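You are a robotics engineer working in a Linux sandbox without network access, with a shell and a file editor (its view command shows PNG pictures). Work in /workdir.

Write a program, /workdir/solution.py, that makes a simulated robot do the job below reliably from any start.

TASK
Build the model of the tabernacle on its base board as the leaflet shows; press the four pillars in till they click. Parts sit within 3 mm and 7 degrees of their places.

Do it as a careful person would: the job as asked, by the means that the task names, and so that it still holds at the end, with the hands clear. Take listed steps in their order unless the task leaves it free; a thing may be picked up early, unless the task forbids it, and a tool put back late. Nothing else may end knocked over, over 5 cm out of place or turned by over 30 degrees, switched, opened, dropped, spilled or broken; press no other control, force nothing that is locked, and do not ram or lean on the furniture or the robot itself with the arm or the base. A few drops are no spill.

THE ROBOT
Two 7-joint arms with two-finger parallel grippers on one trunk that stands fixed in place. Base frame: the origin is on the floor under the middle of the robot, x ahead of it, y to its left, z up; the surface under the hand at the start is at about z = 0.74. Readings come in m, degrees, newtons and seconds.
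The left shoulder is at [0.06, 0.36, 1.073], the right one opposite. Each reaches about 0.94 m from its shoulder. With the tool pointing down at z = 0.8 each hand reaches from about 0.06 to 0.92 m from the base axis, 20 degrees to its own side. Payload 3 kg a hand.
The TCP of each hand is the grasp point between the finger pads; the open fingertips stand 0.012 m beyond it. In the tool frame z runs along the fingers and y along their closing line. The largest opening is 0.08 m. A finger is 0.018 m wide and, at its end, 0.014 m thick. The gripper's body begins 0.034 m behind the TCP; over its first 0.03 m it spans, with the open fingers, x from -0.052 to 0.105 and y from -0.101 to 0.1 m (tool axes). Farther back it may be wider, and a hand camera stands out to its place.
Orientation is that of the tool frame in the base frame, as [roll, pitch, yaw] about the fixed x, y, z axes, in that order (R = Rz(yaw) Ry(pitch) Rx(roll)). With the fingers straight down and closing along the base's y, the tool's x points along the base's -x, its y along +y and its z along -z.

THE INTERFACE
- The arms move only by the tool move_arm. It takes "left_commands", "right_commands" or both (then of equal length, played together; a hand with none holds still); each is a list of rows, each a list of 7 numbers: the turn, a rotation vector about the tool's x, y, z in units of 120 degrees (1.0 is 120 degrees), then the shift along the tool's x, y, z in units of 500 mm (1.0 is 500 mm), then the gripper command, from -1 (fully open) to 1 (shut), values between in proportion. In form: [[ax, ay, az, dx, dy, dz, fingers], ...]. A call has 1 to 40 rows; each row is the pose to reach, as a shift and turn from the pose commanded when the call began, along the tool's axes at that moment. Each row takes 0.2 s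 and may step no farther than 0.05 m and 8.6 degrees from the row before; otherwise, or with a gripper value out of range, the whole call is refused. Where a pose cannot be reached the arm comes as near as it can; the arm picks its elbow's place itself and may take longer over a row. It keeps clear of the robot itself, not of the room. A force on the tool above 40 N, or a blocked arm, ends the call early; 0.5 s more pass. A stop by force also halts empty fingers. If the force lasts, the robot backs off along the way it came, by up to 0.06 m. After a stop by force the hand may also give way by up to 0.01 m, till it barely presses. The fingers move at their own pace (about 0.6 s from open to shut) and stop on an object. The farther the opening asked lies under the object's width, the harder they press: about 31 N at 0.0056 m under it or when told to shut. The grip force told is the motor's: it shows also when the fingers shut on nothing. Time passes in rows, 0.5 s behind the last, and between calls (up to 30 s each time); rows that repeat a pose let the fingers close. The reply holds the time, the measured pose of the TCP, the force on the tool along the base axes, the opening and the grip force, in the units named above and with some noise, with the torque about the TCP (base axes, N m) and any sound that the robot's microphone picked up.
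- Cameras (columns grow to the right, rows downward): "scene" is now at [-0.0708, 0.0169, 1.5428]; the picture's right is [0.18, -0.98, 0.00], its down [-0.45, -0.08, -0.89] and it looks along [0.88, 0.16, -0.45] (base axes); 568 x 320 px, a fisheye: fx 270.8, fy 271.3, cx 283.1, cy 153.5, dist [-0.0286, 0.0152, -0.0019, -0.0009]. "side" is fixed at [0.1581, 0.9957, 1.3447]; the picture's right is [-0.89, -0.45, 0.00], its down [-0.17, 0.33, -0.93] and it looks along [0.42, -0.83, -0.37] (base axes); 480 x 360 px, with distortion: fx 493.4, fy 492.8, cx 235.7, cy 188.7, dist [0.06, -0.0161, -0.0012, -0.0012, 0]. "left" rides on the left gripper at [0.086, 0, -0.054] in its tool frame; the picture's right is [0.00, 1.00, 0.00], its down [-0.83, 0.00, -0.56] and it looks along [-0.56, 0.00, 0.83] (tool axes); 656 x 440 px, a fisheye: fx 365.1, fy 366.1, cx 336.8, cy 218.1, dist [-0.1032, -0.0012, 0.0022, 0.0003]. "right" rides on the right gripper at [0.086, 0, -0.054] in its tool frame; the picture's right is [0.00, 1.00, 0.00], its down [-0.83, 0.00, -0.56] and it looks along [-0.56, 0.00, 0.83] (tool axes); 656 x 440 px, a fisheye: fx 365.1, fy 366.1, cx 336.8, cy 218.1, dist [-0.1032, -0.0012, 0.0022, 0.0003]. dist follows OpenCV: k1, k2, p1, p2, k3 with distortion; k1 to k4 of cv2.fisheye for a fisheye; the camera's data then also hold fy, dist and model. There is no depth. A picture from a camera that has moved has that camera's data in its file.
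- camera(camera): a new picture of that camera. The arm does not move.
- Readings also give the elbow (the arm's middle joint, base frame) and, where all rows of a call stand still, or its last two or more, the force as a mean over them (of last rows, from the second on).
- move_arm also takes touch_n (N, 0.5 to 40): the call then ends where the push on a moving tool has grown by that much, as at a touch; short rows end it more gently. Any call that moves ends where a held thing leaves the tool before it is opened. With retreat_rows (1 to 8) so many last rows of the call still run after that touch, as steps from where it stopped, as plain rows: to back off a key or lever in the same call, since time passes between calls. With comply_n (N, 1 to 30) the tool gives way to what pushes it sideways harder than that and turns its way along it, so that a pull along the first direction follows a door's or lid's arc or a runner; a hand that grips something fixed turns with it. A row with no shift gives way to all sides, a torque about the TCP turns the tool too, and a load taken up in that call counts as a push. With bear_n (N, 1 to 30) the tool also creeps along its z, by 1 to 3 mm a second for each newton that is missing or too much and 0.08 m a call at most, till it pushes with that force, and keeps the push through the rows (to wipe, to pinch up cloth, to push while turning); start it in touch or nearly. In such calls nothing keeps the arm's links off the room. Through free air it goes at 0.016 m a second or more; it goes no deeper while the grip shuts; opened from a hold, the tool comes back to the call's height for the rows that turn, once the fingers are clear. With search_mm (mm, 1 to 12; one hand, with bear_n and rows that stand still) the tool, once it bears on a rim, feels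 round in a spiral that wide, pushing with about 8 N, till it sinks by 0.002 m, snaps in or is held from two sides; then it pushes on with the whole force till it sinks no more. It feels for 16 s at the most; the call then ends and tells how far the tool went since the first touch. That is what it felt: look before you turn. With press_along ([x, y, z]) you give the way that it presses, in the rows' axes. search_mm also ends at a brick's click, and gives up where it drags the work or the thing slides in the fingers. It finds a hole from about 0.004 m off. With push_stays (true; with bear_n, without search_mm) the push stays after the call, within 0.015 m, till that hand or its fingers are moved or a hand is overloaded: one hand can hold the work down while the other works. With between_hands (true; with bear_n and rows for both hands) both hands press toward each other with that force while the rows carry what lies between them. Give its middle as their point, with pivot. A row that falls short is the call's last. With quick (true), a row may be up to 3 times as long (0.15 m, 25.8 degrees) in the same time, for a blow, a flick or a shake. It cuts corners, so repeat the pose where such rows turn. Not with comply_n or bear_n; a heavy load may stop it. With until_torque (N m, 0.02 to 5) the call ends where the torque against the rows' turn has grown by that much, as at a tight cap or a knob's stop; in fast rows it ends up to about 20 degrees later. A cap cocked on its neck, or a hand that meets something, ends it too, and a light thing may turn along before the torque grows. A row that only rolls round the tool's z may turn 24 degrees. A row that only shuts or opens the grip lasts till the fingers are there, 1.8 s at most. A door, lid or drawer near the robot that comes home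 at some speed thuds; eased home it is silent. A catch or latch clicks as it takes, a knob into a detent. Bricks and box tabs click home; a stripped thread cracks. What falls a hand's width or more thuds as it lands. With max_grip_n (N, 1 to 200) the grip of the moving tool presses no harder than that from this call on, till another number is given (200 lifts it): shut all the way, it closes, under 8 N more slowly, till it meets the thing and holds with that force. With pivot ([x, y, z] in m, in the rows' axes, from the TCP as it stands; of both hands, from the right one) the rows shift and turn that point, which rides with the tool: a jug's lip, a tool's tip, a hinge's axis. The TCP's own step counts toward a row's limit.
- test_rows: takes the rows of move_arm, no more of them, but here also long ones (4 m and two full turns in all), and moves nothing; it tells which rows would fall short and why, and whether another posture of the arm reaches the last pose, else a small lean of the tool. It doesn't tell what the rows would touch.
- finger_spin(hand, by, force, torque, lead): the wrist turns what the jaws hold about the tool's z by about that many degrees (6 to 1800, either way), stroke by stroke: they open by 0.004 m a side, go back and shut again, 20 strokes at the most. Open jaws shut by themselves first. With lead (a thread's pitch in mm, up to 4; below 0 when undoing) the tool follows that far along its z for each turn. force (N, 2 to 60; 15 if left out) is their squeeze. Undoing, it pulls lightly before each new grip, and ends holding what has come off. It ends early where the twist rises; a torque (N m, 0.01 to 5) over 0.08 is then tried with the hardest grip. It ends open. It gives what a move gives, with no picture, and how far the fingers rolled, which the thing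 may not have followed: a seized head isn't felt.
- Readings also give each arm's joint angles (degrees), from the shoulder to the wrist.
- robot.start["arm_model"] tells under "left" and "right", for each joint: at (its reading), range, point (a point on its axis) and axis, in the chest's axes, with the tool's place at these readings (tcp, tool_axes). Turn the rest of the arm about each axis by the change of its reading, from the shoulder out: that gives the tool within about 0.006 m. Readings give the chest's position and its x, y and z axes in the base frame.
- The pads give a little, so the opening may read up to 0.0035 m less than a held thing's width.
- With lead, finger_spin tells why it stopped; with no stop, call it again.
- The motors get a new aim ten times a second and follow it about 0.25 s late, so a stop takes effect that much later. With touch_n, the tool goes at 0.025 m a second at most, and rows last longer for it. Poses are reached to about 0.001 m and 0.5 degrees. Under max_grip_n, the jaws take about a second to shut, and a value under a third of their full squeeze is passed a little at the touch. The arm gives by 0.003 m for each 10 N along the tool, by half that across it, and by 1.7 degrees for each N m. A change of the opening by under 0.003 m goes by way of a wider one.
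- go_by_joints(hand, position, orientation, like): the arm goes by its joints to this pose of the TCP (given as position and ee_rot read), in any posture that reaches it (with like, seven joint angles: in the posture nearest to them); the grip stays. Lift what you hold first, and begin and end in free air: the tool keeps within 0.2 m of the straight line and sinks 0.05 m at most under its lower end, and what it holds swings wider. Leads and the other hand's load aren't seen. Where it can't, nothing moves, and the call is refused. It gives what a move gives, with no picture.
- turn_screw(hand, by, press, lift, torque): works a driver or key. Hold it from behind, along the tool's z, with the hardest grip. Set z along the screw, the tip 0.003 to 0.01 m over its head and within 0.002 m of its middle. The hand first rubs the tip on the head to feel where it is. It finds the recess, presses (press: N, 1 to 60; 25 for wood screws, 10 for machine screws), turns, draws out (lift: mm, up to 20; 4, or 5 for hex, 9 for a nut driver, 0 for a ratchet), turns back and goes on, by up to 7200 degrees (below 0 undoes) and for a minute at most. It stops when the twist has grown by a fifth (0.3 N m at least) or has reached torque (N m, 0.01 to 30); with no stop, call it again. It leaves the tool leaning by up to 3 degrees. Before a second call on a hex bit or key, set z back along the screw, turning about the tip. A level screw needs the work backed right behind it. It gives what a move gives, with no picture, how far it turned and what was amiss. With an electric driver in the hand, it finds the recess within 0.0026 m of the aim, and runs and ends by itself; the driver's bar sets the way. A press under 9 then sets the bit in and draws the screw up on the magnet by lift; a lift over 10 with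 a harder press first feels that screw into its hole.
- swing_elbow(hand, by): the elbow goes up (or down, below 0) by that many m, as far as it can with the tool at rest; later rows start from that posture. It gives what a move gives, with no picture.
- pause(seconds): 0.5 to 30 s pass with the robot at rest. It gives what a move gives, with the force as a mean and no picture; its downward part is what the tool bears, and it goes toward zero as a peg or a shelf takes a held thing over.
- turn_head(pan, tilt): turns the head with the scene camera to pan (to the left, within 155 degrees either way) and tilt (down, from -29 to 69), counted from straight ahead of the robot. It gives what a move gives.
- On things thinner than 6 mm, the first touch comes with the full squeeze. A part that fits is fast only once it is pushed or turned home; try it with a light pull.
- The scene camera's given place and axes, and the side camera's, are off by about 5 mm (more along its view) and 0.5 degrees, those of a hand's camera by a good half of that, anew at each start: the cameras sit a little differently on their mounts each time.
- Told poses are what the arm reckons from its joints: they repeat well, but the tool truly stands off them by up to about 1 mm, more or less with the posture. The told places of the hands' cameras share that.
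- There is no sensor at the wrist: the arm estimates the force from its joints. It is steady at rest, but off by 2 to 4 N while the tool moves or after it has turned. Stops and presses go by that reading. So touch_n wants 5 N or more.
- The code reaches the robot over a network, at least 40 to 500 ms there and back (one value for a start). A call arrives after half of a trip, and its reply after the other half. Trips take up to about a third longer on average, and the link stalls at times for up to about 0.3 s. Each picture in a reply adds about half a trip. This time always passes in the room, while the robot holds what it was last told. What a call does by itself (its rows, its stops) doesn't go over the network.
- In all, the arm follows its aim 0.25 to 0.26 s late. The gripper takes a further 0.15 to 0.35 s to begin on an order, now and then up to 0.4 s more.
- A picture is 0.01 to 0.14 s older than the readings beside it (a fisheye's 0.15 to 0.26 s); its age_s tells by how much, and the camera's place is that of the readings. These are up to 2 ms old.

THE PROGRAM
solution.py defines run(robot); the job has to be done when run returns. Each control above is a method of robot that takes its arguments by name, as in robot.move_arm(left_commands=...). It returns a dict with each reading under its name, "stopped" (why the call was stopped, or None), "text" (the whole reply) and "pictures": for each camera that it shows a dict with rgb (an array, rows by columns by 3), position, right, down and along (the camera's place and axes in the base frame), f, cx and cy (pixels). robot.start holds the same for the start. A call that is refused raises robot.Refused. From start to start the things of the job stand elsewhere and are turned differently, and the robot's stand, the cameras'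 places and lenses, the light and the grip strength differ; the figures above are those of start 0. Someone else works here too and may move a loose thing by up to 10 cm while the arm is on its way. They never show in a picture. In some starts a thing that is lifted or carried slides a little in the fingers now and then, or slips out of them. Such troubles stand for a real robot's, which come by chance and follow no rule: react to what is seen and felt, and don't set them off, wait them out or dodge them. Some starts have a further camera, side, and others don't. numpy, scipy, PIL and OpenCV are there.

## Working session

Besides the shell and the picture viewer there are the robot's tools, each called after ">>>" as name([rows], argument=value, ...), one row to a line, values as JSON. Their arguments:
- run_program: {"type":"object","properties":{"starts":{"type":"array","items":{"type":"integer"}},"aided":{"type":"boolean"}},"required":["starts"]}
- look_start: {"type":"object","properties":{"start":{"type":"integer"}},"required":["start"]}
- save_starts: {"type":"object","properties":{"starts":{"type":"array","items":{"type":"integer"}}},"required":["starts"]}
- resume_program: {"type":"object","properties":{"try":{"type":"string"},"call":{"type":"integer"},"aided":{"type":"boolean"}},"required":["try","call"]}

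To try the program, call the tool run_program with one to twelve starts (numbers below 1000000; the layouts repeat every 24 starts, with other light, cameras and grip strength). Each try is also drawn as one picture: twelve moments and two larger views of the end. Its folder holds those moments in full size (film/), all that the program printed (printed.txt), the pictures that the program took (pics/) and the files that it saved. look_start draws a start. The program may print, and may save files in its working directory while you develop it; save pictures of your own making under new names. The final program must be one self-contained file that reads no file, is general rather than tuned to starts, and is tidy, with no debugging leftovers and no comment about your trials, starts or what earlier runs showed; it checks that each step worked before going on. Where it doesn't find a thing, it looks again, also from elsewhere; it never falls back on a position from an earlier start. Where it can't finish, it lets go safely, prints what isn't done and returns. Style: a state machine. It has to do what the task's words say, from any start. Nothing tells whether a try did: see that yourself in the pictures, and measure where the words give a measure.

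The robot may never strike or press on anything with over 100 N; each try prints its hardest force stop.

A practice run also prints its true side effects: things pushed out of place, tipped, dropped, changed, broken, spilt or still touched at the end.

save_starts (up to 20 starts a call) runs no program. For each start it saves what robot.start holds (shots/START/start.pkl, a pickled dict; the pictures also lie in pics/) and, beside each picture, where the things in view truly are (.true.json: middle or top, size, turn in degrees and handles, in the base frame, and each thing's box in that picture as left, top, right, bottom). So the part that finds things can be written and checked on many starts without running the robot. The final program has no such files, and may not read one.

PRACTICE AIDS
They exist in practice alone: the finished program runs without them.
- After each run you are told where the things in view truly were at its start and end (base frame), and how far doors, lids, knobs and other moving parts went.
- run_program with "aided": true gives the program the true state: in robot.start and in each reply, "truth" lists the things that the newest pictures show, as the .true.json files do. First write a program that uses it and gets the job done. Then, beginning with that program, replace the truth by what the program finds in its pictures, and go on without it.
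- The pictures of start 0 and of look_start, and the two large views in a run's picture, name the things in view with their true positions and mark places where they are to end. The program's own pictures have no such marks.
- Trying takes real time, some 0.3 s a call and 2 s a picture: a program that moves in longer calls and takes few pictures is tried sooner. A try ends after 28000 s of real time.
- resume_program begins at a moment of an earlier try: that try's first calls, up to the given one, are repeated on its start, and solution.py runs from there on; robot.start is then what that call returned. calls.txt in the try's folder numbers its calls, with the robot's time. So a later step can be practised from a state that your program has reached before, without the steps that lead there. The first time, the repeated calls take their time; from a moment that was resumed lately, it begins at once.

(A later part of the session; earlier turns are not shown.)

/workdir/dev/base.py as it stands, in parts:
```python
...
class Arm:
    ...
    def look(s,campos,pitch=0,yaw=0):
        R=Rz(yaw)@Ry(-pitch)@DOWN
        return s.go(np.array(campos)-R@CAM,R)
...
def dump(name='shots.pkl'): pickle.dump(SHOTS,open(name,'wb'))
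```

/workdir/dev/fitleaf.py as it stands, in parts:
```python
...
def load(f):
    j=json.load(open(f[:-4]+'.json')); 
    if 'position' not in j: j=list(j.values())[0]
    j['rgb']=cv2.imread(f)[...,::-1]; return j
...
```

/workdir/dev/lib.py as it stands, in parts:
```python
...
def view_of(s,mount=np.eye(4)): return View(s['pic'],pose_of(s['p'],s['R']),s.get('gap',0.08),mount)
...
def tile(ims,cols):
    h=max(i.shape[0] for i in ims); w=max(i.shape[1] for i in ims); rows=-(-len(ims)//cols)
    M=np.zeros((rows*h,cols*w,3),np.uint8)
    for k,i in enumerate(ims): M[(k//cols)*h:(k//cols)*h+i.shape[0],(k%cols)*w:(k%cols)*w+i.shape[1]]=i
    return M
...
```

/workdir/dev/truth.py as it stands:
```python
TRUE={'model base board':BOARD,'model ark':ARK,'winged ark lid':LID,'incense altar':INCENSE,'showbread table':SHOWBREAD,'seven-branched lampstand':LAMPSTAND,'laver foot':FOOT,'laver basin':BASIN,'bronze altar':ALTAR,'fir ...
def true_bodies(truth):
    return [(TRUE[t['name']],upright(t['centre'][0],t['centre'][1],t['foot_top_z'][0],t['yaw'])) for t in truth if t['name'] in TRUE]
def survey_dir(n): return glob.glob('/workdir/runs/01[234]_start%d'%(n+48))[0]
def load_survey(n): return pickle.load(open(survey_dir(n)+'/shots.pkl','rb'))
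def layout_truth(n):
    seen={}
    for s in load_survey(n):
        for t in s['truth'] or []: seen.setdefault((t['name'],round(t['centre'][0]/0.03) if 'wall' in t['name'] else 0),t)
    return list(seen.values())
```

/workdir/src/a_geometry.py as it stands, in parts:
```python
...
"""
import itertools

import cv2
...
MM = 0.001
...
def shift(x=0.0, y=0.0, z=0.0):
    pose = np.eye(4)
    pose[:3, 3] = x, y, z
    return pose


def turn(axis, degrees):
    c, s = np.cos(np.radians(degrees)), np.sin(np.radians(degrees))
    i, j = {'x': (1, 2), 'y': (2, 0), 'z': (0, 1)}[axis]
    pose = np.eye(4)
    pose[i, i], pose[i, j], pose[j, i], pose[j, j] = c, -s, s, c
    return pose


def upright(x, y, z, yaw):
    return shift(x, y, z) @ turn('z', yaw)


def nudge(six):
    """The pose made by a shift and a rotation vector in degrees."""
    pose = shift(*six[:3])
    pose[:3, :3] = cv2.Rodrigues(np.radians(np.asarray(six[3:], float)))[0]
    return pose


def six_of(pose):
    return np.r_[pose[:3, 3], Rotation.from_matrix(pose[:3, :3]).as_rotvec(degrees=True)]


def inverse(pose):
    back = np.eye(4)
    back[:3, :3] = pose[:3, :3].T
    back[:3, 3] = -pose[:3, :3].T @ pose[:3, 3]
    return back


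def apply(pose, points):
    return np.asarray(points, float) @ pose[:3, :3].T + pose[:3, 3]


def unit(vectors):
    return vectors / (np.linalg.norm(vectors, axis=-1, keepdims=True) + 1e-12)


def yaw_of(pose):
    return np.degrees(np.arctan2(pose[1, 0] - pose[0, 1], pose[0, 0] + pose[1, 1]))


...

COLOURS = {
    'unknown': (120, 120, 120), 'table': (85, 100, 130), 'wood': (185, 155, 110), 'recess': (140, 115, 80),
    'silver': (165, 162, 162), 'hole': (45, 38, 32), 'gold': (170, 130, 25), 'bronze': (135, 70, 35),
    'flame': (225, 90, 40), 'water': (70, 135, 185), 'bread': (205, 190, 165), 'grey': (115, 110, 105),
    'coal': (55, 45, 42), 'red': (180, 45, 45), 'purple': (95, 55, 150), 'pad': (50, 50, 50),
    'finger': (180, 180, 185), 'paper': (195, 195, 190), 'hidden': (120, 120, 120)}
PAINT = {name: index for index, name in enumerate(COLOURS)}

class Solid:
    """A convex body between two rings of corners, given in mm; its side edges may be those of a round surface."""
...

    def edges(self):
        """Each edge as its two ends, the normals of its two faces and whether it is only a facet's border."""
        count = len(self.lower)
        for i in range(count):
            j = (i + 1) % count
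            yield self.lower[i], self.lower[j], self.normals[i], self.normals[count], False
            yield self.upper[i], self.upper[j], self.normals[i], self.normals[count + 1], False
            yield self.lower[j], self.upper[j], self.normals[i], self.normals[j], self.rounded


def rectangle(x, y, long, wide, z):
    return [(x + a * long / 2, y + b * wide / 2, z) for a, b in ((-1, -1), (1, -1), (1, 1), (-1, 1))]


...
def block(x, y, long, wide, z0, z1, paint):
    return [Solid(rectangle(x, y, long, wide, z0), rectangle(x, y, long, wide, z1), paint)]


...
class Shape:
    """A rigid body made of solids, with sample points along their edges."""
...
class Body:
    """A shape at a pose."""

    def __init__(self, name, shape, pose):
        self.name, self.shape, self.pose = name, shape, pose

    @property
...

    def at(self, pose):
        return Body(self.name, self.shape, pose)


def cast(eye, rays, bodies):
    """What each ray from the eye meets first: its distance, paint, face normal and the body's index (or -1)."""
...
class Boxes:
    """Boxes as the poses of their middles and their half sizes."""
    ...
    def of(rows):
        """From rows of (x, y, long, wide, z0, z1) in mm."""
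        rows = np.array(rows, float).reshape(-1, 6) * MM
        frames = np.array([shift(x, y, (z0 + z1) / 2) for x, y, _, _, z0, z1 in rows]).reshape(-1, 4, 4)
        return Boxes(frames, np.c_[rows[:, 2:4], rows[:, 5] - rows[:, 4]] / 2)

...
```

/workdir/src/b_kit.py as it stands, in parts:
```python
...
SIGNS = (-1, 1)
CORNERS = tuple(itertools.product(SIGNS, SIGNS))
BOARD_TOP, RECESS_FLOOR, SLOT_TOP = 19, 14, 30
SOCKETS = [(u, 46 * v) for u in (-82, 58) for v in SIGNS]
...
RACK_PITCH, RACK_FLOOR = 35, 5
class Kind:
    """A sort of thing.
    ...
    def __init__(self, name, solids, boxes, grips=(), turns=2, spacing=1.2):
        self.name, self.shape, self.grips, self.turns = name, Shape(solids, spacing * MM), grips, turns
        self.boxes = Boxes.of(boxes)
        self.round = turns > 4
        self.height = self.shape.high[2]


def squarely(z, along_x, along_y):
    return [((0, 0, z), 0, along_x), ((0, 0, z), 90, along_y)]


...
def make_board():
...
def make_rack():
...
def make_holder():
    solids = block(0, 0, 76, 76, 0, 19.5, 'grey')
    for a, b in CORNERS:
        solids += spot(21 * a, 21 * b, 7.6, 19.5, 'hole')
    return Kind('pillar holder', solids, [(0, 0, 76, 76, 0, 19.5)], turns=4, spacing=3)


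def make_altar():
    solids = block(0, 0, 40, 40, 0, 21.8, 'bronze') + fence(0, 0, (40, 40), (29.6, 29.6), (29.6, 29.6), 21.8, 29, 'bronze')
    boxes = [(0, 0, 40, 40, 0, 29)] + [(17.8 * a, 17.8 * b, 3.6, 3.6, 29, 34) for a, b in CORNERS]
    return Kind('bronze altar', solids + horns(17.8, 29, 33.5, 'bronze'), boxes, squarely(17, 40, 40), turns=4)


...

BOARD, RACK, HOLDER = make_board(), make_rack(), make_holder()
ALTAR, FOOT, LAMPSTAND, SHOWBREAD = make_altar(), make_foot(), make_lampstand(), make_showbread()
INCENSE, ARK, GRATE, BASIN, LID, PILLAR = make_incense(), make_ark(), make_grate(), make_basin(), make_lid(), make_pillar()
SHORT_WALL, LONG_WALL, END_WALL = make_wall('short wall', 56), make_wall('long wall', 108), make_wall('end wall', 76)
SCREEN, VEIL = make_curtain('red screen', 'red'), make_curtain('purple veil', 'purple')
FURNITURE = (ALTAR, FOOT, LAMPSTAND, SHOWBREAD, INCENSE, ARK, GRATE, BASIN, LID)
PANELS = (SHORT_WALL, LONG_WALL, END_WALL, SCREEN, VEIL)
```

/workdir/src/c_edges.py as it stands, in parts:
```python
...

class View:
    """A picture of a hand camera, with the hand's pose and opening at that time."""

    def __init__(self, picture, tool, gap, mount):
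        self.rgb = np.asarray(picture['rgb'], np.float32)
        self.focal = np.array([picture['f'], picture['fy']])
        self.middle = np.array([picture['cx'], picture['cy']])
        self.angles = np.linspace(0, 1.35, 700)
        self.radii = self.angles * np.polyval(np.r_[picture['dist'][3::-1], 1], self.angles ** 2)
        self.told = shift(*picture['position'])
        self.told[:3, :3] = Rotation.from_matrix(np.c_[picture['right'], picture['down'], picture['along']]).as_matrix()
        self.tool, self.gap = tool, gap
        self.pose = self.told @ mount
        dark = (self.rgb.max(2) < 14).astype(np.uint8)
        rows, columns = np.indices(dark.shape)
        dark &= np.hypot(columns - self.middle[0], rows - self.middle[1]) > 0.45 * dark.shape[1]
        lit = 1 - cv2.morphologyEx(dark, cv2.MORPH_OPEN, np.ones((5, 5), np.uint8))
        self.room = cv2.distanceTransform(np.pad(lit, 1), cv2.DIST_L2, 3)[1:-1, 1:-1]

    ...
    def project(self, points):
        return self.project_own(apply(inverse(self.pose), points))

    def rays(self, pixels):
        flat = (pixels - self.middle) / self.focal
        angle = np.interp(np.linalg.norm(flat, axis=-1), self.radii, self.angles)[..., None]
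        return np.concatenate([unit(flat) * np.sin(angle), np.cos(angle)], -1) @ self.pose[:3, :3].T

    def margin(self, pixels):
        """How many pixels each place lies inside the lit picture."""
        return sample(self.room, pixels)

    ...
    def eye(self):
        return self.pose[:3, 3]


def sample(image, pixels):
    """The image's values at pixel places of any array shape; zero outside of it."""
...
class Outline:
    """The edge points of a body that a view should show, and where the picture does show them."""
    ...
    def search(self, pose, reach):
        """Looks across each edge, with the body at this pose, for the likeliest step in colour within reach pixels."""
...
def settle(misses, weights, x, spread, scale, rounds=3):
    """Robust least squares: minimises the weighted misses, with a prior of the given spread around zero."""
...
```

View /workdir/v/a.png

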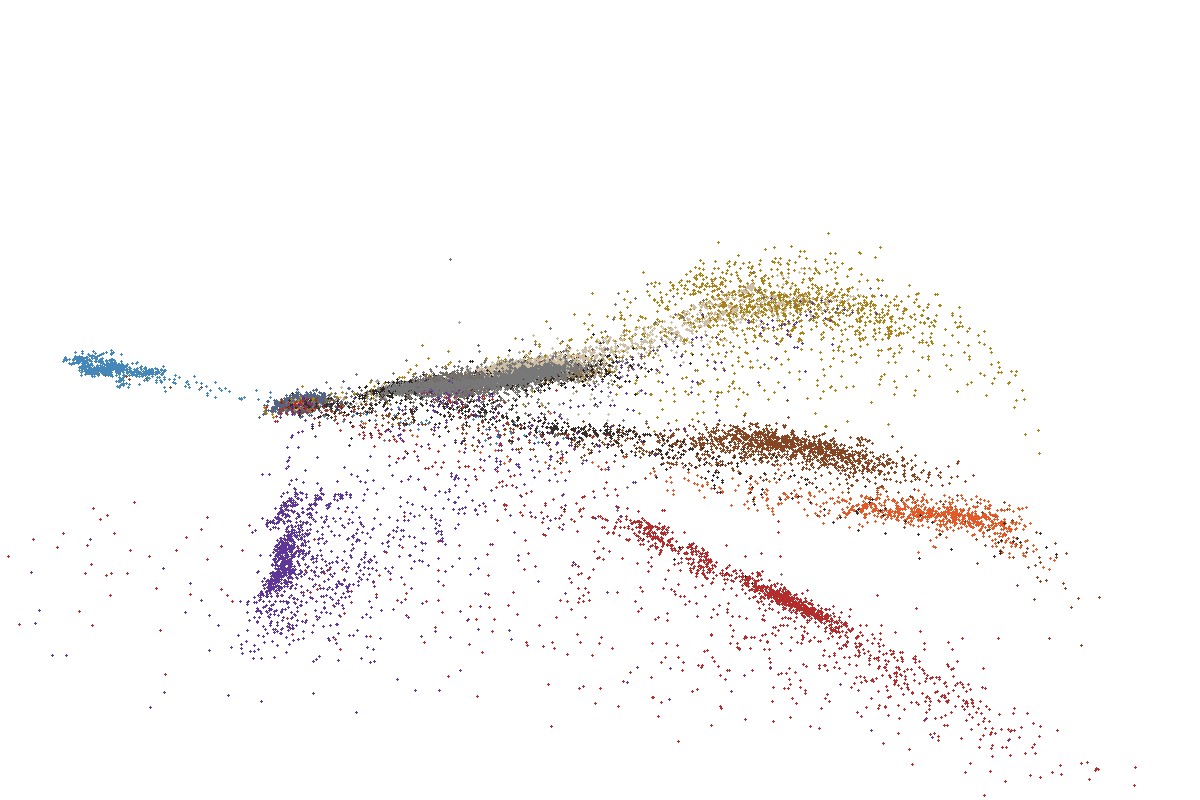

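```bash
cd /workdir && python - <<'EOF'
s=open('src/a_geometry.py').read()
a=s.index("COLOURS = {"); b=s.index("PAINT = ")
s=s[:a]+'''COLOURS = {
    'unknown': (120, 120, 120), 'table': (85, 99, 114), 'wood': (176, 154, 110), 'recess': (132, 115, 83),
    'silver': (175, 174, 165), 'hole': (48, 45, 39), 'gold': (160, 124, 34), 'bronze': (135, 77, 37),
    'flame': (215, 92, 33), 'water': (70, 137, 182), 'bread': (196, 178, 132), 'grey': (112, 108, 97),
    'coal': (60, 46, 39), 'red': (165, 58, 58), 'purple': (98, 70, 130), 'paper': (195, 191, 177),
    'hidden': (120, 120, 120)}
'''+s[b:]
open('src/a_geometry.py','w').write(s)

s=open('src/c_edges.py').read()
s=s.replace('''class View:
    """A picture of a hand camera, with the hand's pose and opening at that time."""

    def __init__(self, picture, tool, gap, mount):
        self.rgb = np.asarray(picture['rgb'], np.float32)
''','''class View:
    """A picture of a hand camera, with the hand as it was at that time."""

    def __init__(self, picture, tool, gap, mount, balance):
        self.rgb = np.asarray(picture['rgb'], np.float32) * np.float32(balance)
''')
s=s.replace('''        self.tool, self.gap = tool, gap
''','''        self.tool, self.hand = tool, Body(hand_shape(round(gap / MM, 1)), tool)
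''')
open('src/c_edges.py','w').write(s)

s=open('src/a_geometry.py').read()
s=s.replace('''    def __init__(self, name, shape, pose):
        self.name, self.shape, self.pose = name, shape, pose
''','''    def __init__(self, shape, pose):
        self.shape, self.pose = shape, pose
''').replace('''
    def at(self, pose):
        return Body(self.name, self.shape, pose)
''','')
s=s.replace("import itertools\n","import functools\nimport itertools\n")
open('src/a_geometry.py','w').write(s)
EOF
cat > dev/handview.py <<'EOF'
import sys; sys.path.insert(0,'dev')
from lib import *
cal=pickle.load(open('dev/cal15.pkl','rb'))
A=[pickle.load(open('runs/008_start15/shots.pkl','rb'))[i] for i in (0,2,5)]+[pickle.load(open('runs/009_start15/shots.pkl','rb'))[-1]]
ims=[]
for s in A:
    v=view_of(s,cal[s['side']]); print(s['tag'],s['gap'])
    yy,xx=np.mgrid[0:440,0:656]; d,p,n,o=cast(v.eye,v.rays(np.c_[xx.ravel(),yy.ravel()].astype(float)),[v.hand]); m=(o>=0).reshape(440,656).astype(np.uint8)
    im=np.clip(v.rgb*1.3,0,255).astype(np.uint8)[...,::-1].copy(); im=cv2.resize(im,None,fx=2,fy=2); m=cv2.resize(m,None,fx=2,fy=2)
    cv2.drawContours(im,cv2.findContours(m,cv2.RETR_LIST,cv2.CHAIN_APPROX_NONE)[0],-1,(0,255,0),1); ims.append(im[400:,260:1080] if s['gap']<0.05 else im[400:,100:920])
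cv2.imwrite('v/a.png',tile(ims,2))
EOF
cat >> src/b_kit.py <<'EOF'


# ---------------------------------------------------------------- the hand

PAD_POINT = 7 * MM


@functools.lru_cache(maxsize=None)
def hand_shape(gap):
    """What the hand hides from its camera at an opening in mm."""
    solids = block(0, 0, 50, 208, -100, -33, 'hidden')
    for side in SIGNS:
        rings = [rectangle(0, side * (gap / 2 + (inner + outer) / 2), wide, outer - inner, z) for z, wide, inner, outer in (
            (13, 19, -0.3, 15), (-8.5, 19, -0.3, 17), (-9, 19, 2, 17), (-22, 22, 8, 27.5), (-34, 22, 8, 27.5))]
        solids += [Solid(a, b, 'hidden') for a, b in zip(rings, rings[1:])]
    return Shape(solids, 1.0)
EOF
sed -i 's/^def view_of.*/def view_of(s,mount=np.eye(4),bal=1): return View(s["pic"],pose_of(s["p"],s["R"]),s.get("gap",0.08),mount,bal)/' dev/lib.py
python dev/handview.py
```

```text
hover 0.0303
shut 0.0112
side 0.0112
released 0.0155
```

View /workdir/v/a.png

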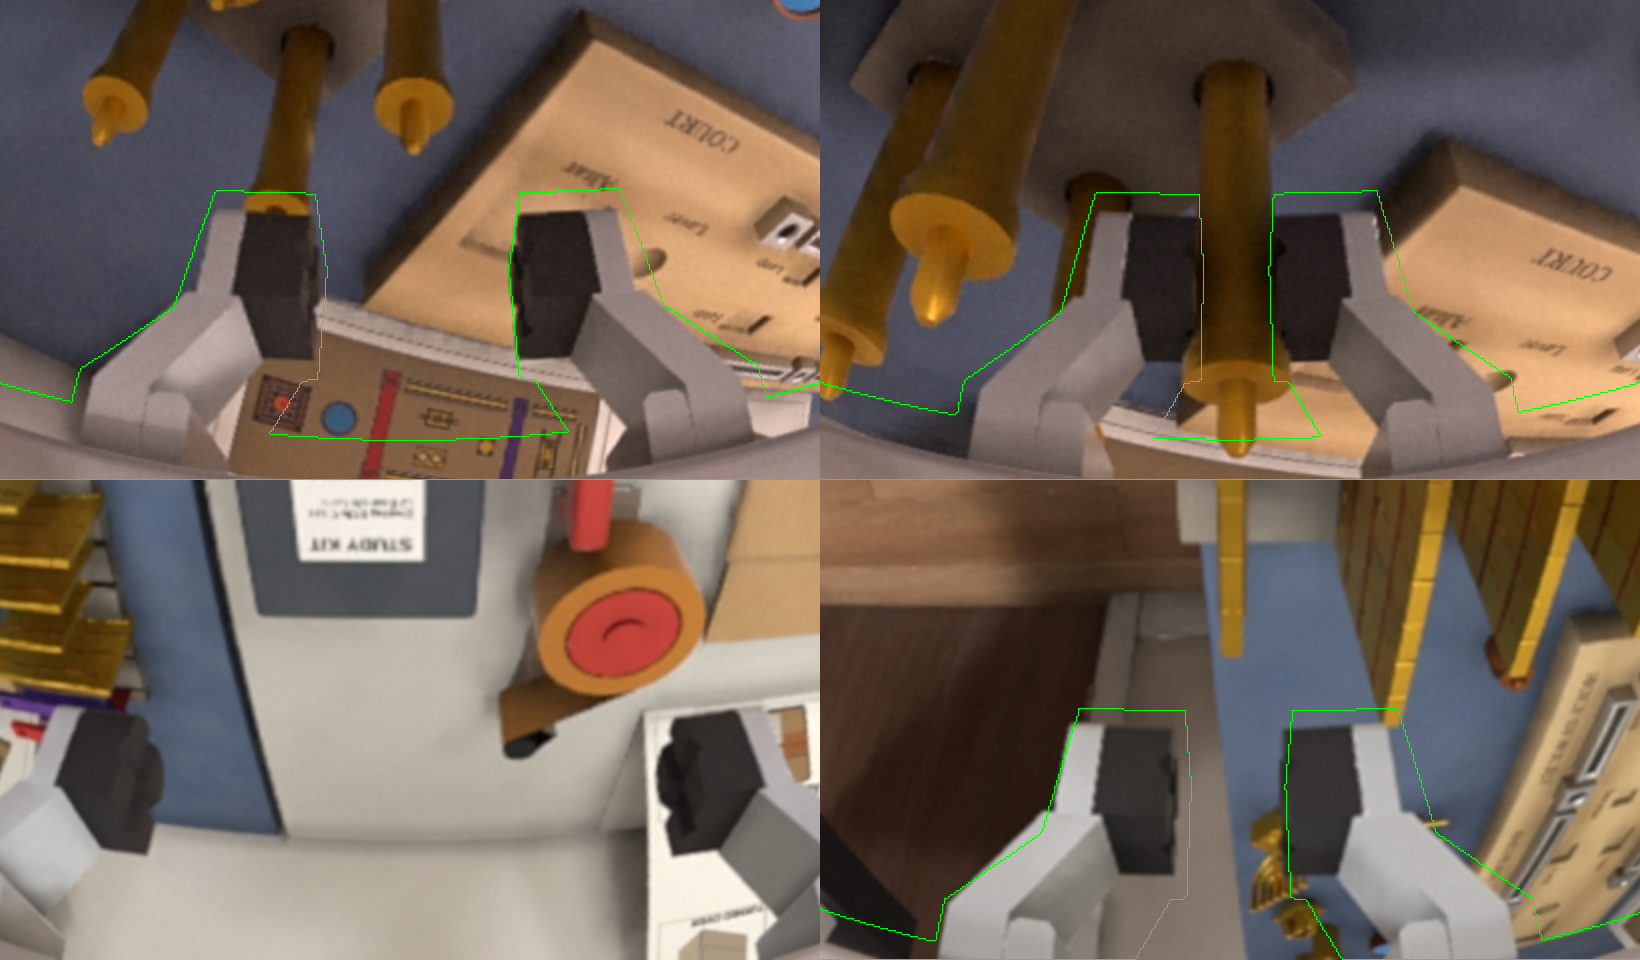

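```bash
cd /workdir && sed -i "s/solids = block(0, 0, 50, 208, -100, -33, 'hidden')/solids = block(0, 0, 41, 208, -100, -34, 'hidden')/; s/(13, 19, -0.3, 15), (-8.5, 19, -0.3, 17), (-9, 19, 2, 17), (-22, 22, 8, 27.5), (-34, 22, 8, 27.5))/(12.5, 18.5, -0.3, 15), (-8, 18.5, -0.3, 17), (-8.5, 18.5, 4, 17), (-22, 22, 8, 27.5), (-34, 22, 8, 27.5))/" src/b_kit.py
cat > src/d_silhouettes.py <<'EOF'


# ---------------------------------------------------------------- finding things by their colours and silhouettes

def chroma(rgb):
    """Colour without brightness, as a point of a plane with grey at its origin."""
    red, green, blue = np.moveaxis(np.asarray(rgb, np.float32) + 2, -1, 0)
    total = red + green + blue
    return np.stack([0.707 * (red - blue) / total, 1.225 * (green / total - 1 / 3)], -1)


CHROMAS = chroma(list(COLOURS.values()))


def balance_of(picture):
    """The channel gains that give the blue table top its known colour."""
    rgb = cv2.blur(np.asarray(picture['rgb'], np.float32), (5, 5))[::3, ::3].reshape(-1, 3)
    blue = rgb[(rgb[:, 2] > 1.12 * rgb[:, 0] + 3) & (rgb[:, 1] > rgb[:, 0]) & (rgb[:, 0] > 20)]
    if len(blue) < 500:
        return None
    gains = np.array(COLOURS['table']) / np.median(blue / blue.sum(1)[:, None], 0)
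    return gains / gains.mean()


def misfit(chromas, paint):
    """From 0, where a colour is that of the paint (one, or one for each), to 1, where it surely is not."""
    known = CHROMAS[paint]
    strength, way, off = np.linalg.norm(known, axis=-1), unit(known), chromas - known
    along = np.sum(off * way, -1) / (0.04 + 0.55 * strength)
    across = (off[..., 0] * way[..., 1] - off[..., 1] * way[..., 0]) / (0.03 + 0.2 * strength)
    return np.where(paint == PAINT['unknown'], 0.6, np.minimum(1, np.hypot(along, across)))


class Evidence:
    """A view set against what is known of the scene, to tell where a further thing would explain it better."""

    STEP = 3

    def __init__(self, view, bodies):
        self.view = view
        rows, columns = np.indices(view.rgb.shape[:2])[:, 1::self.STEP, 1::self.STEP]
        rays = view.rays(np.stack([columns, rows], -1).reshape(-1, 2))
        self.depth, self.paint = (a.reshape(rows.shape) for a in cast(view.eye, rays, bodies + [view.hand])[:2])

    def gains(self, points, paints, slack):
        """For each paint what it gains at these points, which may lie the slack behind known things; and which are seen."""
        pixels = self.view.project(points)
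        cells = np.clip(np.rint((pixels[..., ::-1] - 1) / self.STEP).astype(int), 0, np.array(self.depth.shape) - 1)
        depth, known = (a[cells[..., 0], cells[..., 1]] for a in (self.depth, self.paint))
        seen = (self.view.margin(pixels) > 3) & (known != PAINT['hidden'])
        seen &= depth > np.linalg.norm(points - self.view.eye, axis=-1) - slack
        colours = chroma(sample(self.view.rgb, pixels))
        before = misfit(colours, known)
        return [np.float32((before - misfit(colours, paint)) * seen) for paint in paints], seen


class Plan:
    """A map of the work area from above."""

    CELL = 3 * MM
    POINTS = np.stack(np.mgrid[0.35:1.2:CELL, -0.8:0.55:CELL], -1)

    def __init__(self, evidence, height, paints, reach=0.42):
        points = np.dstack([self.POINTS, np.full(self.POINTS.shape[:2], height)])
        total, self.count = 0, 0
        for item in evidence:
            gains, seen = item.gains(points, paints, 0.02)
            seen &= np.linalg.norm(points - item.view.eye, axis=-1) < reach
            total, self.count = total + np.max(gains, 0) * seen, self.count + seen
        self.gain, self.points = np.float32(total / np.maximum(self.count, 1)), points

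    def peaks(self, size, count, allowed=True):
        """The places where a thing of this size is likeliest."""
        smooth, found = cv2.GaussianBlur(self.gain, (0, 0), size / 4 / self.CELL) * allowed, []
        while len(found) < count and smooth.max() > 0.06:
            found.append(self.points[np.unravel_index(smooth.argmax(), smooth.shape)])
            smooth[np.linalg.norm(self.points - found[-1], axis=-1) < size] = 0
        return found

    def patches(self, mask):
        """The rectangles round a mask's patches, the largest first, as rows for Boxes.of with a turn added."""
        mask = cv2.morphologyEx(mask.astype(np.uint8), cv2.MORPH_OPEN, np.ones((7, 7), np.uint8))
        contours = cv2.findContours(mask, cv2.RETR_EXTERNAL, cv2.CHAIN_APPROX_SIMPLE)[0]
        return [self.POINTS[c[:, 0, 1], c[:, 0, 0]] for c in sorted(contours, key=cv2.contourArea, reverse=True)]


class Window:
    """What a view shows round one place, redrawn as by a pinhole camera that aims at it."""

    def __init__(self, evidence, centre, shape, leeway, cell):
        eye, self.cell, self.shape = evidence.view.eye, cell, shape
        self.distance, ahead = np.linalg.norm(centre - eye), unit(centre - eye)
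        right = unit(np.cross(evidence.view.pose[:3, 1], ahead))
        self.axes = np.c_[right, np.cross(ahead, right), ahead]
        self.inner, self.leeway = int(1.05 * shape.radius / cell) + 2, int(leeway / cell) + 1
        steps = np.arange(-self.inner - self.leeway, self.inner + self.leeway + 1) * cell
        points = centre + steps[None, :, None] * self.axes[:, 0] + steps[:, None, None] * self.axes[:, 1]
        self.paints = sorted({solid.paint for solid in shape.solids} - {PAINT['hidden']})
        self.gains, seen = evidence.gains(points, self.paints, shape.radius + leeway / 2)
        self.worth = seen[self.leeway:-self.leeway, self.leeway:-self.leeway].mean() ** 2 / self.distance

    def scores(self, rotation, offsets):
        """The gain in area for the shape so turned, with its middle at each offset from the window's place."""
        local = (self.shape.corners - self.shape.centre) @ (self.axes.T @ rotation).T
        flat = local[:, :2] * self.distance / np.maximum(self.distance + local[:, 2:], 0.03) / self.cell
        corners, start = np.int32(np.rint((flat + self.inner) * 16)), 0
        canvas = np.zeros((2 * self.inner + 1,) * 2, np.uint8)
        for solid in self.shape.solids:
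            cv2.fillConvexPoly(canvas, cv2.convexHull(corners[start:start + len(solid.corners)]), solid.paint, shift=4)
            start += len(solid.corners)
        total = sum(cv2.matchTemplate(gain, np.float32(canvas == paint), cv2.TM_CCORR)
                    for gain, paint in zip(self.gains, self.paints))
        moved = offsets @ self.axes
        places = moved[:, :2] * self.distance / (self.distance + moved[:, 2:]) / self.cell + self.leeway
        return sample(total, places) * self.cell ** 2, np.count_nonzero(canvas) * self.cell ** 2


class Match:
    """The best pose of a shape among the given rotations near a place: its gain in area and in share of its silhouette."""

    def __init__(self, evidence, shape, centre, rotations, leeway, heights=(0.0,)):
        cell = max(MM, shape.radius / 45)
        windows = sorted((Window(e, centre, shape, leeway + np.ptp(heights), cell) for e in evidence), key=lambda w: -w.worth)
        windows = [w for w in windows[:4] if w.worth > 0.3 * windows[0].worth]
        steps = np.arange(-int(leeway / cell), int(leeway / cell) + 1) * cell
        offsets = np.stack(np.meshgrid(steps, steps, heights), -1).reshape(-1, 3)
        self.gain, self.share, self.pose = -1.0, 0.0, None
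        for rotation in rotations if windows else ():
            gains, areas = zip(*(w.scores(rotation, offsets) for w in windows))
            gains = np.mean(gains, 0)
            if gains.max() > self.gain:
                self.gain, self.share = gains.max(), gains.max() / np.mean(areas)
                self.pose = shift(*centre + offsets[gains.argmax()] - rotation @ shape.centre)
                self.pose[:3, :3] = rotation


def match_standing(evidence, shape, place, floor, yaws, leeway):
    """The best match for a shape that stands upright on a floor near a place."""
    centre = np.r_[place[:2], floor + shape.centre[2]]
    return Match(evidence, shape, centre, [turn('z', yaw)[:3, :3] for yaw in yaws], leeway)


def locate(evidence, shape, place, floor, yaws, leeway):
    """As match_standing, and then once more with finer turns round the best."""
    coarse = match_standing(evidence, shape, place, floor, yaws, leeway)
    if coarse.pose is None or len(yaws) == 1:
        return coarse
    finer = yaw_of(coarse.pose) + np.linspace(-0.8, 0.8, 9) * (yaws[1] - yaws[0])
    return match_standing(evidence, shape, apply(coarse.pose, shape.centre), floor, finer, leeway / 2)
EOF
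cat > dev/t2.py <<'EOF'
import sys; sys.path.insert(0,'dev')
from lib import *
ims=[]
for n in (0,5,7,11,18,23):
    S=[s for s in load_survey(n) if s['tag']=='survey']
    bal={k:np.median([b for b in (balance_of(s['pic']) for s in S if s['side']==k) if b is not None],0) for k in ('left','right')}
    V=[view_of(s,bal=bal[s['side']]) for s in S]
    t=time.time(); E=[Evidence(v,[]) for v in V]
    P=Plan(E,0.74,[PAINT['table']]); Q=Plan(E,0.759,[PAINT['wood']]); G=Plan(E,0.74,[PAINT['paper']]); print(time.time()-t)
    ims.append(np.clip(np.dstack([P.gain,G.gain,Q.gain])*300+60*(P.count>0)[...,None],0,255).astype(np.uint8)[::-1,::-1])
    c=P.patches(P.gain>0.15)[0]; print(n,c.min(0),c.max(0),cv2.minAreaRect(np.float32(c)))
cv2.imwrite('v/a.png',tile(ims,3))
EOF
python dev/t2.py
```

```text
0.7442710399627686
0 [ 0.527 -0.542] [1.04  0.262] ((0.7834999561309814, -0.13999998569488525), (0.8040000200271606, 0.512999951839447), 90.0)
0.6647067070007324
5 [ 0.53  -0.644] [1.031 0.043] ((0.7804999947547913, -0.3005000054836273), (0.6869999766349792, 0.5010000467300415), 90.0)
0.7045457363128662
7 [ 0.527 -0.635] [1.028 0.166] ((0.7774999141693115, -0.234499990940094), (0.5009998679161072, 0.8009998798370361), -0.0)
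0.692192792892456
11 [ 0.527 -0.542] [1.034 0.265] ((0.7804999351501465, -0.13850000500679016), (0.5069999098777771, 0.8069998621940613), 0.0)
0.6674489974975586
18 [ 0.527 -0.596] [1.043 0.22 ] ((0.7849999666213989, -0.18800002336502075), (0.8159998655319214, 0.5159998536109924), 90.0)
0.6626801490783691
23 [ 0.572 -0.59 ] [1.031 0.211] ((0.8014999628067017, -0.18949997425079346), (0.8009998798370361, 0.4589999318122864), 90.0)
```

View /workdir/v/a.png

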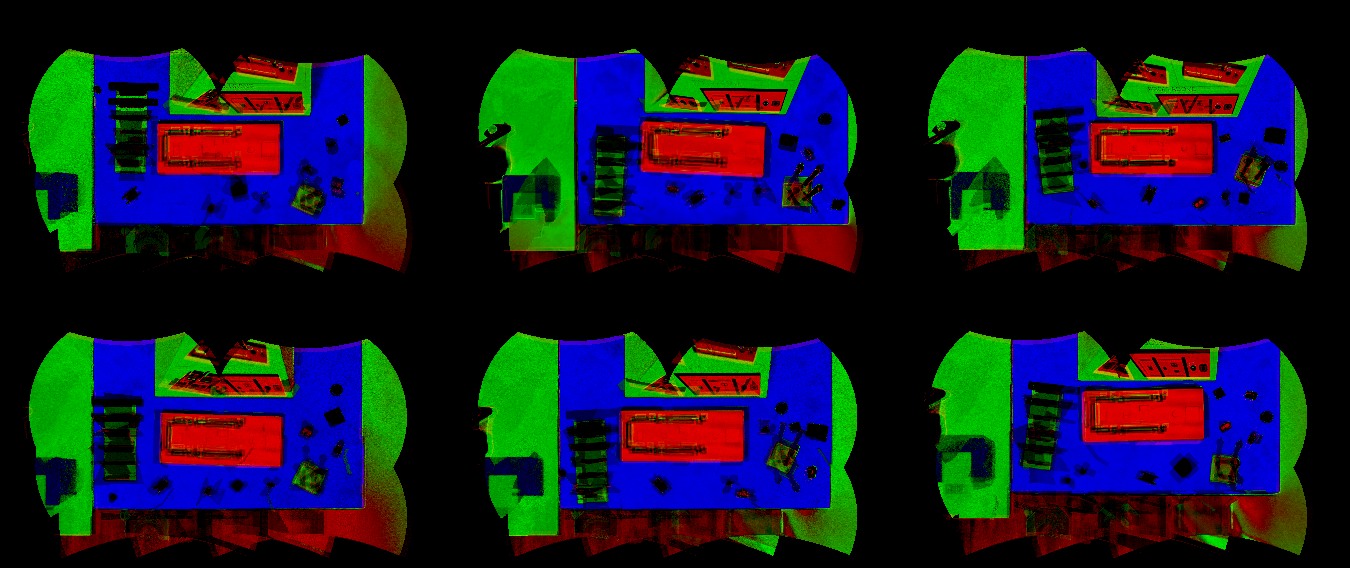

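```bash
cd /workdir && python - <<'EOF'
s=open('src/d_silhouettes.py').read()
a=s.index("    def patches(self, mask):"); b=s.index("class Window:")
s=s[:a]+'''    def patches(self, mask):
        """The outlines of a mask's patches, without specks."""
        mask = cv2.morphologyEx(mask.astype(np.uint8), cv2.MORPH_OPEN, np.ones((7, 7), np.uint8))
        contours = cv2.findContours(mask, cv2.RETR_EXTERNAL, cv2.CHAIN_APPROX_SIMPLE)[0]
        return [self.POINTS[contour[:, 0, 1], contour[:, 0, 0]] for contour in contours]


'''+s[b:]
open('src/d_silhouettes.py','w').write(s)
s=open('src/b_kit.py').read()
s=s.replace('''def make_altar():''','''def make_leaflet():
    """The standing leaflet leans back from its foot; only its lowest strip is looked for."""
    lean = turn('y', 24.3)
    strip = Solid(*(apply(lean, rectangle(0.5, 0, 1, 422, z)) for z in (0, 70)), 'paper')
    kind = Kind('leaflet', [strip], [(15, 0, 30, 426, 0, 355)], turns=1, spacing=5)
    kind.boxes = kind.boxes.at(lean) + Boxes.of([(70, 0, 130, 426, 0, 10)])
    return kind


def make_altar():''')
s=s.replace("BOARD, RACK, HOLDER = make_board(), make_rack(), make_holder()","BOARD, RACK, HOLDER, LEAFLET = make_board(), make_rack(), make_holder(), make_leaflet()")
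s=s.replace('''

# ---------------------------------------------------------------- the hand
''','''RACK_LOAD = (SHORT_WALL, LONG_WALL, END_WALL, SHORT_WALL, LONG_WALL, VEIL, SCREEN)


def spot_on(x, y, z, yaw=0):
    return upright(x * MM, y * MM, z * MM, yaw)


RACK_SPOTS = [spot_on(k * RACK_PITCH, 0, RACK_FLOOR, 90) for k in range(-3, 4)]
HOLDER_SPOTS = [spot_on(21 * a, 21 * b, 2) for a, b in CORNERS]


class Seat:
    """A place for a part: the leaflet's step, what goes there, on which kind of host, where on it and how deep it goes in."""

    def __init__(self, step, kind, host, spot, depth):
        self.step, self.kind, self.host, self.spot, self.depth = step, kind, host, spot, depth * MM


def leaflet_seats():
    """The seats in the leaflet's order; within a step the far and the low parts come first."""
    recesses = ((ALTAR, 149.8, 0), (FOOT, 97.4, 0), (SHOWBREAD, 4.2, 20), (INCENSE, -52, 0), (ARK, -126, 0), (LAMPSTAND, 4, -20))
    seats = [Seat(2, kind, BOARD, spot_on(u, v, RECESS_FLOOR), 5) for kind, u, v in recesses]
    seats += [Seat(3, GRATE, ALTAR, spot_on(0, 0, 21.8), 7.2), Seat(3, BASIN, FOOT, spot_on(0, 0, 19.2), 6.3),
              Seat(3, LID, ARK, spot_on(0, 0, 18.3), 6.7)]
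    seats += [Seat(4, PILLAR, BOARD, spot_on(u, v, 18.3), 11) for u, v in sorted(SOCKETS, key=lambda place: -place[1])]
    seats += [Seat(5, kind, BOARD, spot_on(u, v, BOARD_TOP, yaw), 11) for kind, u, v, yaw in (
        (SHORT_WALL, -126, 46, 0), (LONG_WALL, -12, 46, 0), (END_WALL, -164, 0, 90), (SHORT_WALL, -126, -46, 0),
        (LONG_WALL, -12, -46, 0))]
    return seats + [Seat(6, kind, BOARD, spot_on(u, 0, 33.8, 90), 12) for kind, u in ((SCREEN, 58), (VEIL, -82))]


def loaded(kind, loads):
    """The shape of a kind with things at its spots."""
    solids = [solid.at(spot) for load, spot in loads for solid in load.shape.solids]
    return Shape(kind.shape.solids + solids, 1.0)


# ---------------------------------------------------------------- the hand
''')
open('src/b_kit.py','w').write(s)
s=open('src/a_geometry.py').read()
s=s.replace('''    def edges(self):''','''    def at(self, pose):
        return Solid(apply(pose, self.lower) / MM, apply(pose, self.upper) / MM, list(PAINT)[self.paint], self.rounded)

    def edges(self):''')
open('src/a_geometry.py','w').write(s)
EOF
cat >> src/c_edges.py <<'EOF'


def spread_of(millimetres, degrees):
    """How far a pose may be off along and about its three axes."""
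    return np.r_[np.broadcast_to(millimetres, 3) * MM, np.broadcast_to(degrees, 3)]


def agreement(outlines, misses):
    """The share of the expected edges that are found where they should be."""
    hits = np.concatenate([outline.weight for outline in outlines]) * np.exp(-0.5 * (misses / 1.2) ** 2)
    return hits.sum() / (sum(outline.worth.sum() for outline in outlines) + 3)


class Fit:
    """The pose of a body refined by its edges in some views. The spread is meant in the frame, else in its own axes."""

    def __init__(self, views, body, others, spread, reach=8, frame=None):
        frame = body.pose if frame is None else frame
        within = inverse(frame) @ body.pose
        cameras = [inverse(view.pose) @ frame for view in views]

        def misses(six):
            return np.concatenate([o.misses(camera @ nudge(six) @ within) for o, camera in zip(outlines, cameras)])

        self.six, self.pose = np.zeros(6), body.pose
        for number, reach in enumerate(np.geomspace(reach, 2, 5 if reach > 4 else 3)):
            if number % 2 == 0:
                outlines = [Outline(view, Body(body.shape, self.pose), others + [view.hand]) for view in views]
            weights = np.concatenate([outline.search(self.pose, reach).weight for outline in outlines])
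            self.six, self.doubt = settle(misses, 0.5 * weights, self.six, spread, max(0.8, reach / 2.5))
            self.pose = frame @ nudge(self.six) @ within
        self.outlines, self.quality = outlines, agreement(outlines, misses(self.six))


def calibrate(views, board, others):
    """Finds how a camera sits on its mount, and the board's pose, from views of the board from many sides."""
    def cameras(x):
        return [view.told @ nudge(x[6:12]) @ nudge(six) for view, six in zip(views, x[12:].reshape(-1, 6))]

    def misses(x):
        pose = board.pose @ nudge(x[:6])
        return np.concatenate([outline.misses(inverse(camera) @ pose) for outline, camera in zip(outlines, cameras(x))])

    spread = np.r_[spread_of((8, 8, 3), (0.1, 0.1, 2)), spread_of(3, 0.5), np.tile(spread_of(0.4, 0.08), len(views))]
    x = np.zeros(len(spread))
    for reach in (12, 8, 5, 3, 2):
        body = Body(board.shape, board.pose @ nudge(x[:6]))
        for view, camera in zip(views, cameras(x)):
            view.pose = camera
        outlines = [Outline(view, body, others + [view.hand]).search(body.pose, reach) for view in views]
        x = settle(misses, 0.5 * np.concatenate([o.weight for o in outlines]), x, spread, max(0.8, reach / 2.5), 2)[0]
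    return nudge(x[6:12]), board.pose @ nudge(x[:6]), agreement(outlines, misses(x))
EOF
cat > src/e_scene.py <<'EOF'


# ---------------------------------------------------------------- what is known of the scene

TABLE_TOP = 0.74
ON_TABLE = spread_of((4, 4, 0.7), (0.2, 0.2, 8))


class Thing:
    """A thing on the table. Its host is what it stands in, and its seat is set once it is known to sit in the model."""

    def __init__(self, kind, pose, host=None):
        self.kind, self.pose, self.host, self.seat = kind, pose, host, None

    @property
    def body(self):
        return Body(self.kind.shape, self.pose)

    def rides_on(self, other):
        return self is other or (self.host is not None and self.host.rides_on(other))


class Scene:
    """The table, the fixed things round it and the things on it. A thing that is lost or in a hand has no pose."""

    def __init__(self):
        self.top, self.low, self.high, self.things = TABLE_TOP, None, None, []
        self.table = None
        self.room = Boxes.of([(800, 0, 600, 1600, 0, (TABLE_TOP + 0.1) / MM)])

    def all(self, kind):
        return [thing for thing in self.things if thing.kind is kind]

    def one(self, kind):
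        return next(iter(self.all(kind)), None)

    def present(self, without=()):
        return [thing for thing in self.things if thing.pose is not None and thing not in without]

    def bodies(self, without=()):
        return [thing.body for thing in self.present(without)] + [self.table]

    def obstacles(self, without=()):
        placed = [(thing.kind, thing.kind.boxes.at(thing.pose)) for thing in self.present(without)]
        return sum((boxes if kind is LEAFLET else boxes.columns() for kind, boxes in placed), self.room)

    def move(self, thing, pose):
        """Gives a thing a new pose, and all that rides on it with it."""
        change = pose @ inverse(thing.pose)
        for other in self.present():
            if other.rides_on(thing):
                other.pose = change @ other.pose

    def inside(self, points, margin=0.0):
        return np.all((points[..., :2] > self.low + margin) & (points[..., :2] < self.high - margin), -1)

    def evidence(self, views, without=()):
        bodies = self.bodies(without)
        return [Evidence(view, bodies) for view in views]

    def fit(self, views, thing, spread, reach=8):
        return Fit(views, thing.body, self.bodies([thing]), spread, reach)

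    def find_table(self, views):
        """Finds the table top. The room's wall stands at its right edge, and unknown things on the table to its left."""
        evidence = [Evidence(view, []) for view in views]
        plan = Plan(evidence, self.top, [PAINT['table']])
        patches = plan.patches(plan.gain > 0.3)
        if not patches:
            return False
        self.low, self.high = np.concatenate(patches).min(0), np.concatenate(patches).max(0)
        (front, right), (_, left), top = self.low / MM, self.high / MM, self.top / MM
        slab = (front + 260, (left + right) / 2, 520, left - right, top - 30, top)
        self.table = Body(Shape(block(*slab, 'table'), 1.0), np.eye(4))
        self.room = Boxes.of([slab, (front + 200, left + 400, 600, 800, top - 30, top),
                              (600, right - 100, 1600, 200, 0, 2500), (front - 400, right - 60, 760, 200, 0, 2500)])
        plan = Plan(evidence, self.top, [PAINT['paper']])
        beside = (Plan.POINTS[..., 1] > self.high[1] + 0.02) & (Plan.POINTS[..., 0] > self.low[0] - 0.02)
        for patch in plan.patches(beside & (plan.count > 0) & (plan.gain < 0.15)):
            low, high = patch.min(0) / MM, patch.max(0) / MM
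            self.room += Boxes.of([(*(low + high) / 2, *(high - low), top, top + 100)])
        return bool(np.all(self.high - self.low > 0.4))

    def find_large(self, views, kind, shape, paints, height, yaws):
        """Finds a large thing by the patch of its paints at a height, then by its silhouette and its edges."""
        evidence = self.evidence(views)
        plan = Plan(evidence, self.top + height * MM, [PAINT[paint] for paint in paints])
        places = plan.peaks(1.2 * shape.radius, 2, self.inside(Plan.POINTS))
        matches = [locate(evidence, shape, place, self.top, yaws, 0.4 * shape.radius) for place in places]
        best = max(matches, key=lambda match: match.gain, default=None)
        if best is None or best.share < 0.15:
            return None
        self.things.append(Thing(kind, best.pose))
        self.things[-1].share = best.share
        return self.things[-1]

    def find_board(self, views):
        board = self.find_large(views, BOARD, BOARD.shape, ['wood'], BOARD_TOP, np.arange(0, 360, 8))
        if board:
            turned = [Fit(views, Body(BOARD.shape, board.pose @ turn('z', yaw)), [self.table], ON_TABLE, 10) for yaw in (0, 180)]
            board.pose = max(turned, key=lambda fit: fit.quality).pose
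        return board

    def find_leaflet(self, views):
        return self.find_large(views, LEAFLET, LEAFLET.shape, ['paper'], 15, np.arange(-24, 25, 4))

    def find_holder(self, views):
        shape = loaded(HOLDER, [(PILLAR, spot) for spot in HOLDER_SPOTS])
        holder = self.find_large(views, HOLDER, shape, ['grey', 'gold'], 19, np.arange(0, 90, 10))
        if holder:
            self.things += [Thing(PILLAR, holder.pose @ spot, holder) for spot in HOLDER_SPOTS]
            self.move(holder, self.fit(views, holder, ON_TABLE).pose)
        return holder

    def find_rack(self, views):
        shape = loaded(RACK, zip(RACK_LOAD, RACK_SPOTS))
        rack = self.find_large(views, RACK, shape, ['gold', 'red', 'purple'], 50, np.arange(0, 360, 8))
        if rack:
            self.things += [Thing(kind, rack.pose @ spot, rack) for kind, spot in zip(RACK_LOAD, RACK_SPOTS)]
            self.move(rack, self.fit(views, rack, ON_TABLE).pose)
        return rack

    def find_furniture(self, views):
        """Gives each small part that is still missing the likeliest of the unexplained patches on the table."""
        kinds = [kind for kind in FURNITURE if not self.all(kind)]
        evidence = self.evidence(views)
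        paints = {solid.paint for kind in kinds for solid in kind.shape.solids} - {PAINT['coal'], PAINT['bread']}
        places = Plan(evidence, self.top + 0.012, paints).peaks(0.03, len(kinds) + 4, self.inside(Plan.POINTS, -0.005))
        matches = [[match_standing(evidence, kind.shape, place, self.top, kind.yaws(15), 0.016) for place in places]
                   for kind in kinds]
        gains = np.array([[match.gain for match in row] for row in matches]).reshape(len(kinds), -1)
        for row, column in zip(*linear_sum_assignment(-gains)):
            kind = kinds[row]
            match = locate(evidence, kind.shape, places[column], self.top, kind.yaws(15), 0.016)
            if match.share > 0.15:
                self.things.append(Thing(kind, match.pose))
                self.things[-1].share = match.share
EOF
python - <<'EOF'
s=open('/workdir/src/b_kit.py').read()
s=s.replace('''        self.height = self.shape.high[2]
''','''        self.height = self.shape.high[2]

    def yaws(self, step):
        """Turns about z that differ in how they look."""
        return np.arange(0, 360 / self.turns, step)
''')
open('/workdir/src/b_kit.py','w').write(s)
EOF
cat > dev/t3.py <<'EOF'
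import sys; sys.path.insert(0,'dev')
from lib import *
def err(kind,P,Q):
    d=(yaw_of(P)-yaw_of(Q)+180/kind.turns)%(360/kind.turns)-180/kind.turns
    return np.linalg.norm(P[:2,3]-Q[:2,3])*1e3,0 if kind.round else d
def survey(n,verbose=True):
    S=load_survey(n); t=[time.time()]
    bal={k:np.median([b for b in (balance_of(s['pic']) for s in S if s['side']==k) if b is not None],0) for k in ('left','right')}
    A=[view_of(s,bal=bal[s['side']]) for s in S]; V=[v for v,s in zip(A,S) if s['tag']=='survey']
    sc=Scene(); sc.find_table(V); b=sc.find_board(V); lf=sc.find_leaflet(V); t.append(time.time())
    out='%2d table %s %s leaf %s %.1f s%.2f room %d'%(n,sc.low,sc.high,lf.pose[:2,3],yaw_of(lf.pose),lf.share,len(sc.room.halves))
    Z=[]
    for k in ('right','left'):
        mine=[v for v,s in zip(A,S) if s['side']==k]; near=[v for v in mine if np.linalg.norm(v.eye-b.pose[:3,3])<0.4]
        M,B,q=calibrate(near,b.body,[sc.table]); Z.append(B)
        for v in mine: v.pose=v.told@M
        out+=' | %s q%.2f %s z%.1f'%(k[0],q,np.round(six_of(M)*[1e3,1e3,1e3,1,1,1],1),B[2,3]*1e3)
    b.pose=Z[0]; t.append(time.time())
    r=sc.find_rack(V); h=sc.find_holder(V); t.append(time.time()); sc.find_furniture(V); t.append(time.time())
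    out+='\n   rack s%.2f holder s%.2f %s'%(r.share,h.share,h.pose[:2,3])
    for k,P in true_bodies(S[0]['truth']):
        c=sc.all(k)
        if not c: out+=' MISSING '+k.name; continue
        th=min(c,key=lambda x:err(k,x.pose,P)[0]); e=err(k,th.pose,P)
        if k in PANELS and e[0]<2.5: continue
        out+=' %s %s%.1f/%.0f/%.2f'%(k.name[:4] if k not in(FOOT,BASIN,LID) else k.name[-4:],'!!' if e[0]>3 or abs(e[1])>8 else '',e[0],e[1],getattr(th,'share',0))
    if verbose: print(out,np.round(np.diff(t),1),flush=True)
    return sc,V
if __name__=='__main__':
    for n in eval(sys.argv[1]):
        sc,V=survey(n)
        pickle.dump(dict(low=sc.low,high=sc.high,room=(sc.room.frames,sc.room.halves),things=[(t.kind.name,t.pose,t.host.kind.name if t.host else None) for t in sc.things]),open('dev/scene%d.pkl'%n,'wb'))
EOF
export OMP_NUM_THREADS=1 OPENBLAS_NUM_THREADS=1; time python dev/t3.py "[0,1]"
```

```text
 0 table [ 0.53  -0.542] [1.031 0.262] leaf [ 0.902 -0.179] 10.4 s0.27 room 5 | r q0.52 [-0.4  0.2  3.1  0.4  0.2 -0.1] z741.4 | l q0.83 [-0.5  2.5 -3.7 -0.2  0.1 -0.1] z740.5
   rack s0.40 holder s0.56 [ 0.603 -0.37 ] base !!3.9/0/0.62 ark 2.2/0/0.46  lid 1.4/3/0.45 ince !!155.0/-27/0.47 show 2.0/2/0.34 lamp !!365.9/-63/0.19 foot !!733.8/0/0.32 asin 0.0/0/0.32 bron 1.4/-1/0.57 fire !!146.5/-12/0.16 [5.1 2.8 2.1 5.3]
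 1 table [ 0.527 -0.587] [1.043 0.214] leaf [ 0.902 -0.193] 11.2 s0.27 room 7 | r q0.87 [ 2.   1.4 -1.7 -0.1 -0.  -0.1] z740.3 | l q0.51 [-1.1 -3.4  4.7 -0.6 -0.   0.3] z732.0
   rack s0.38 holder s0.59 [ 0.605 -0.326] base 0.8/-0/0.65 ark 1.4/0/0.44  lid 1.0/1/0.46 ince !!99.8/-20/0.47 show 1.0/0/0.61 lamp !!365.0/-49/0.20 foot !!496.1/0/0.16 asin 0.0/0/0.36 bron 1.4/0/0.56 fire 0.0/1/0.37 end  !!4.0/-0/0.00 shor !!5.1/-0/0.00 shor !!4.4/-0/0.00 long !!5.0/-0/0.00 long !!4.2/-0/0.00 purp !!3.2/-0/0.00 [4.5 3.3 2.6 5.4]
real	0m31.976s
user	0m31.161s
sys	0m0.600s
```

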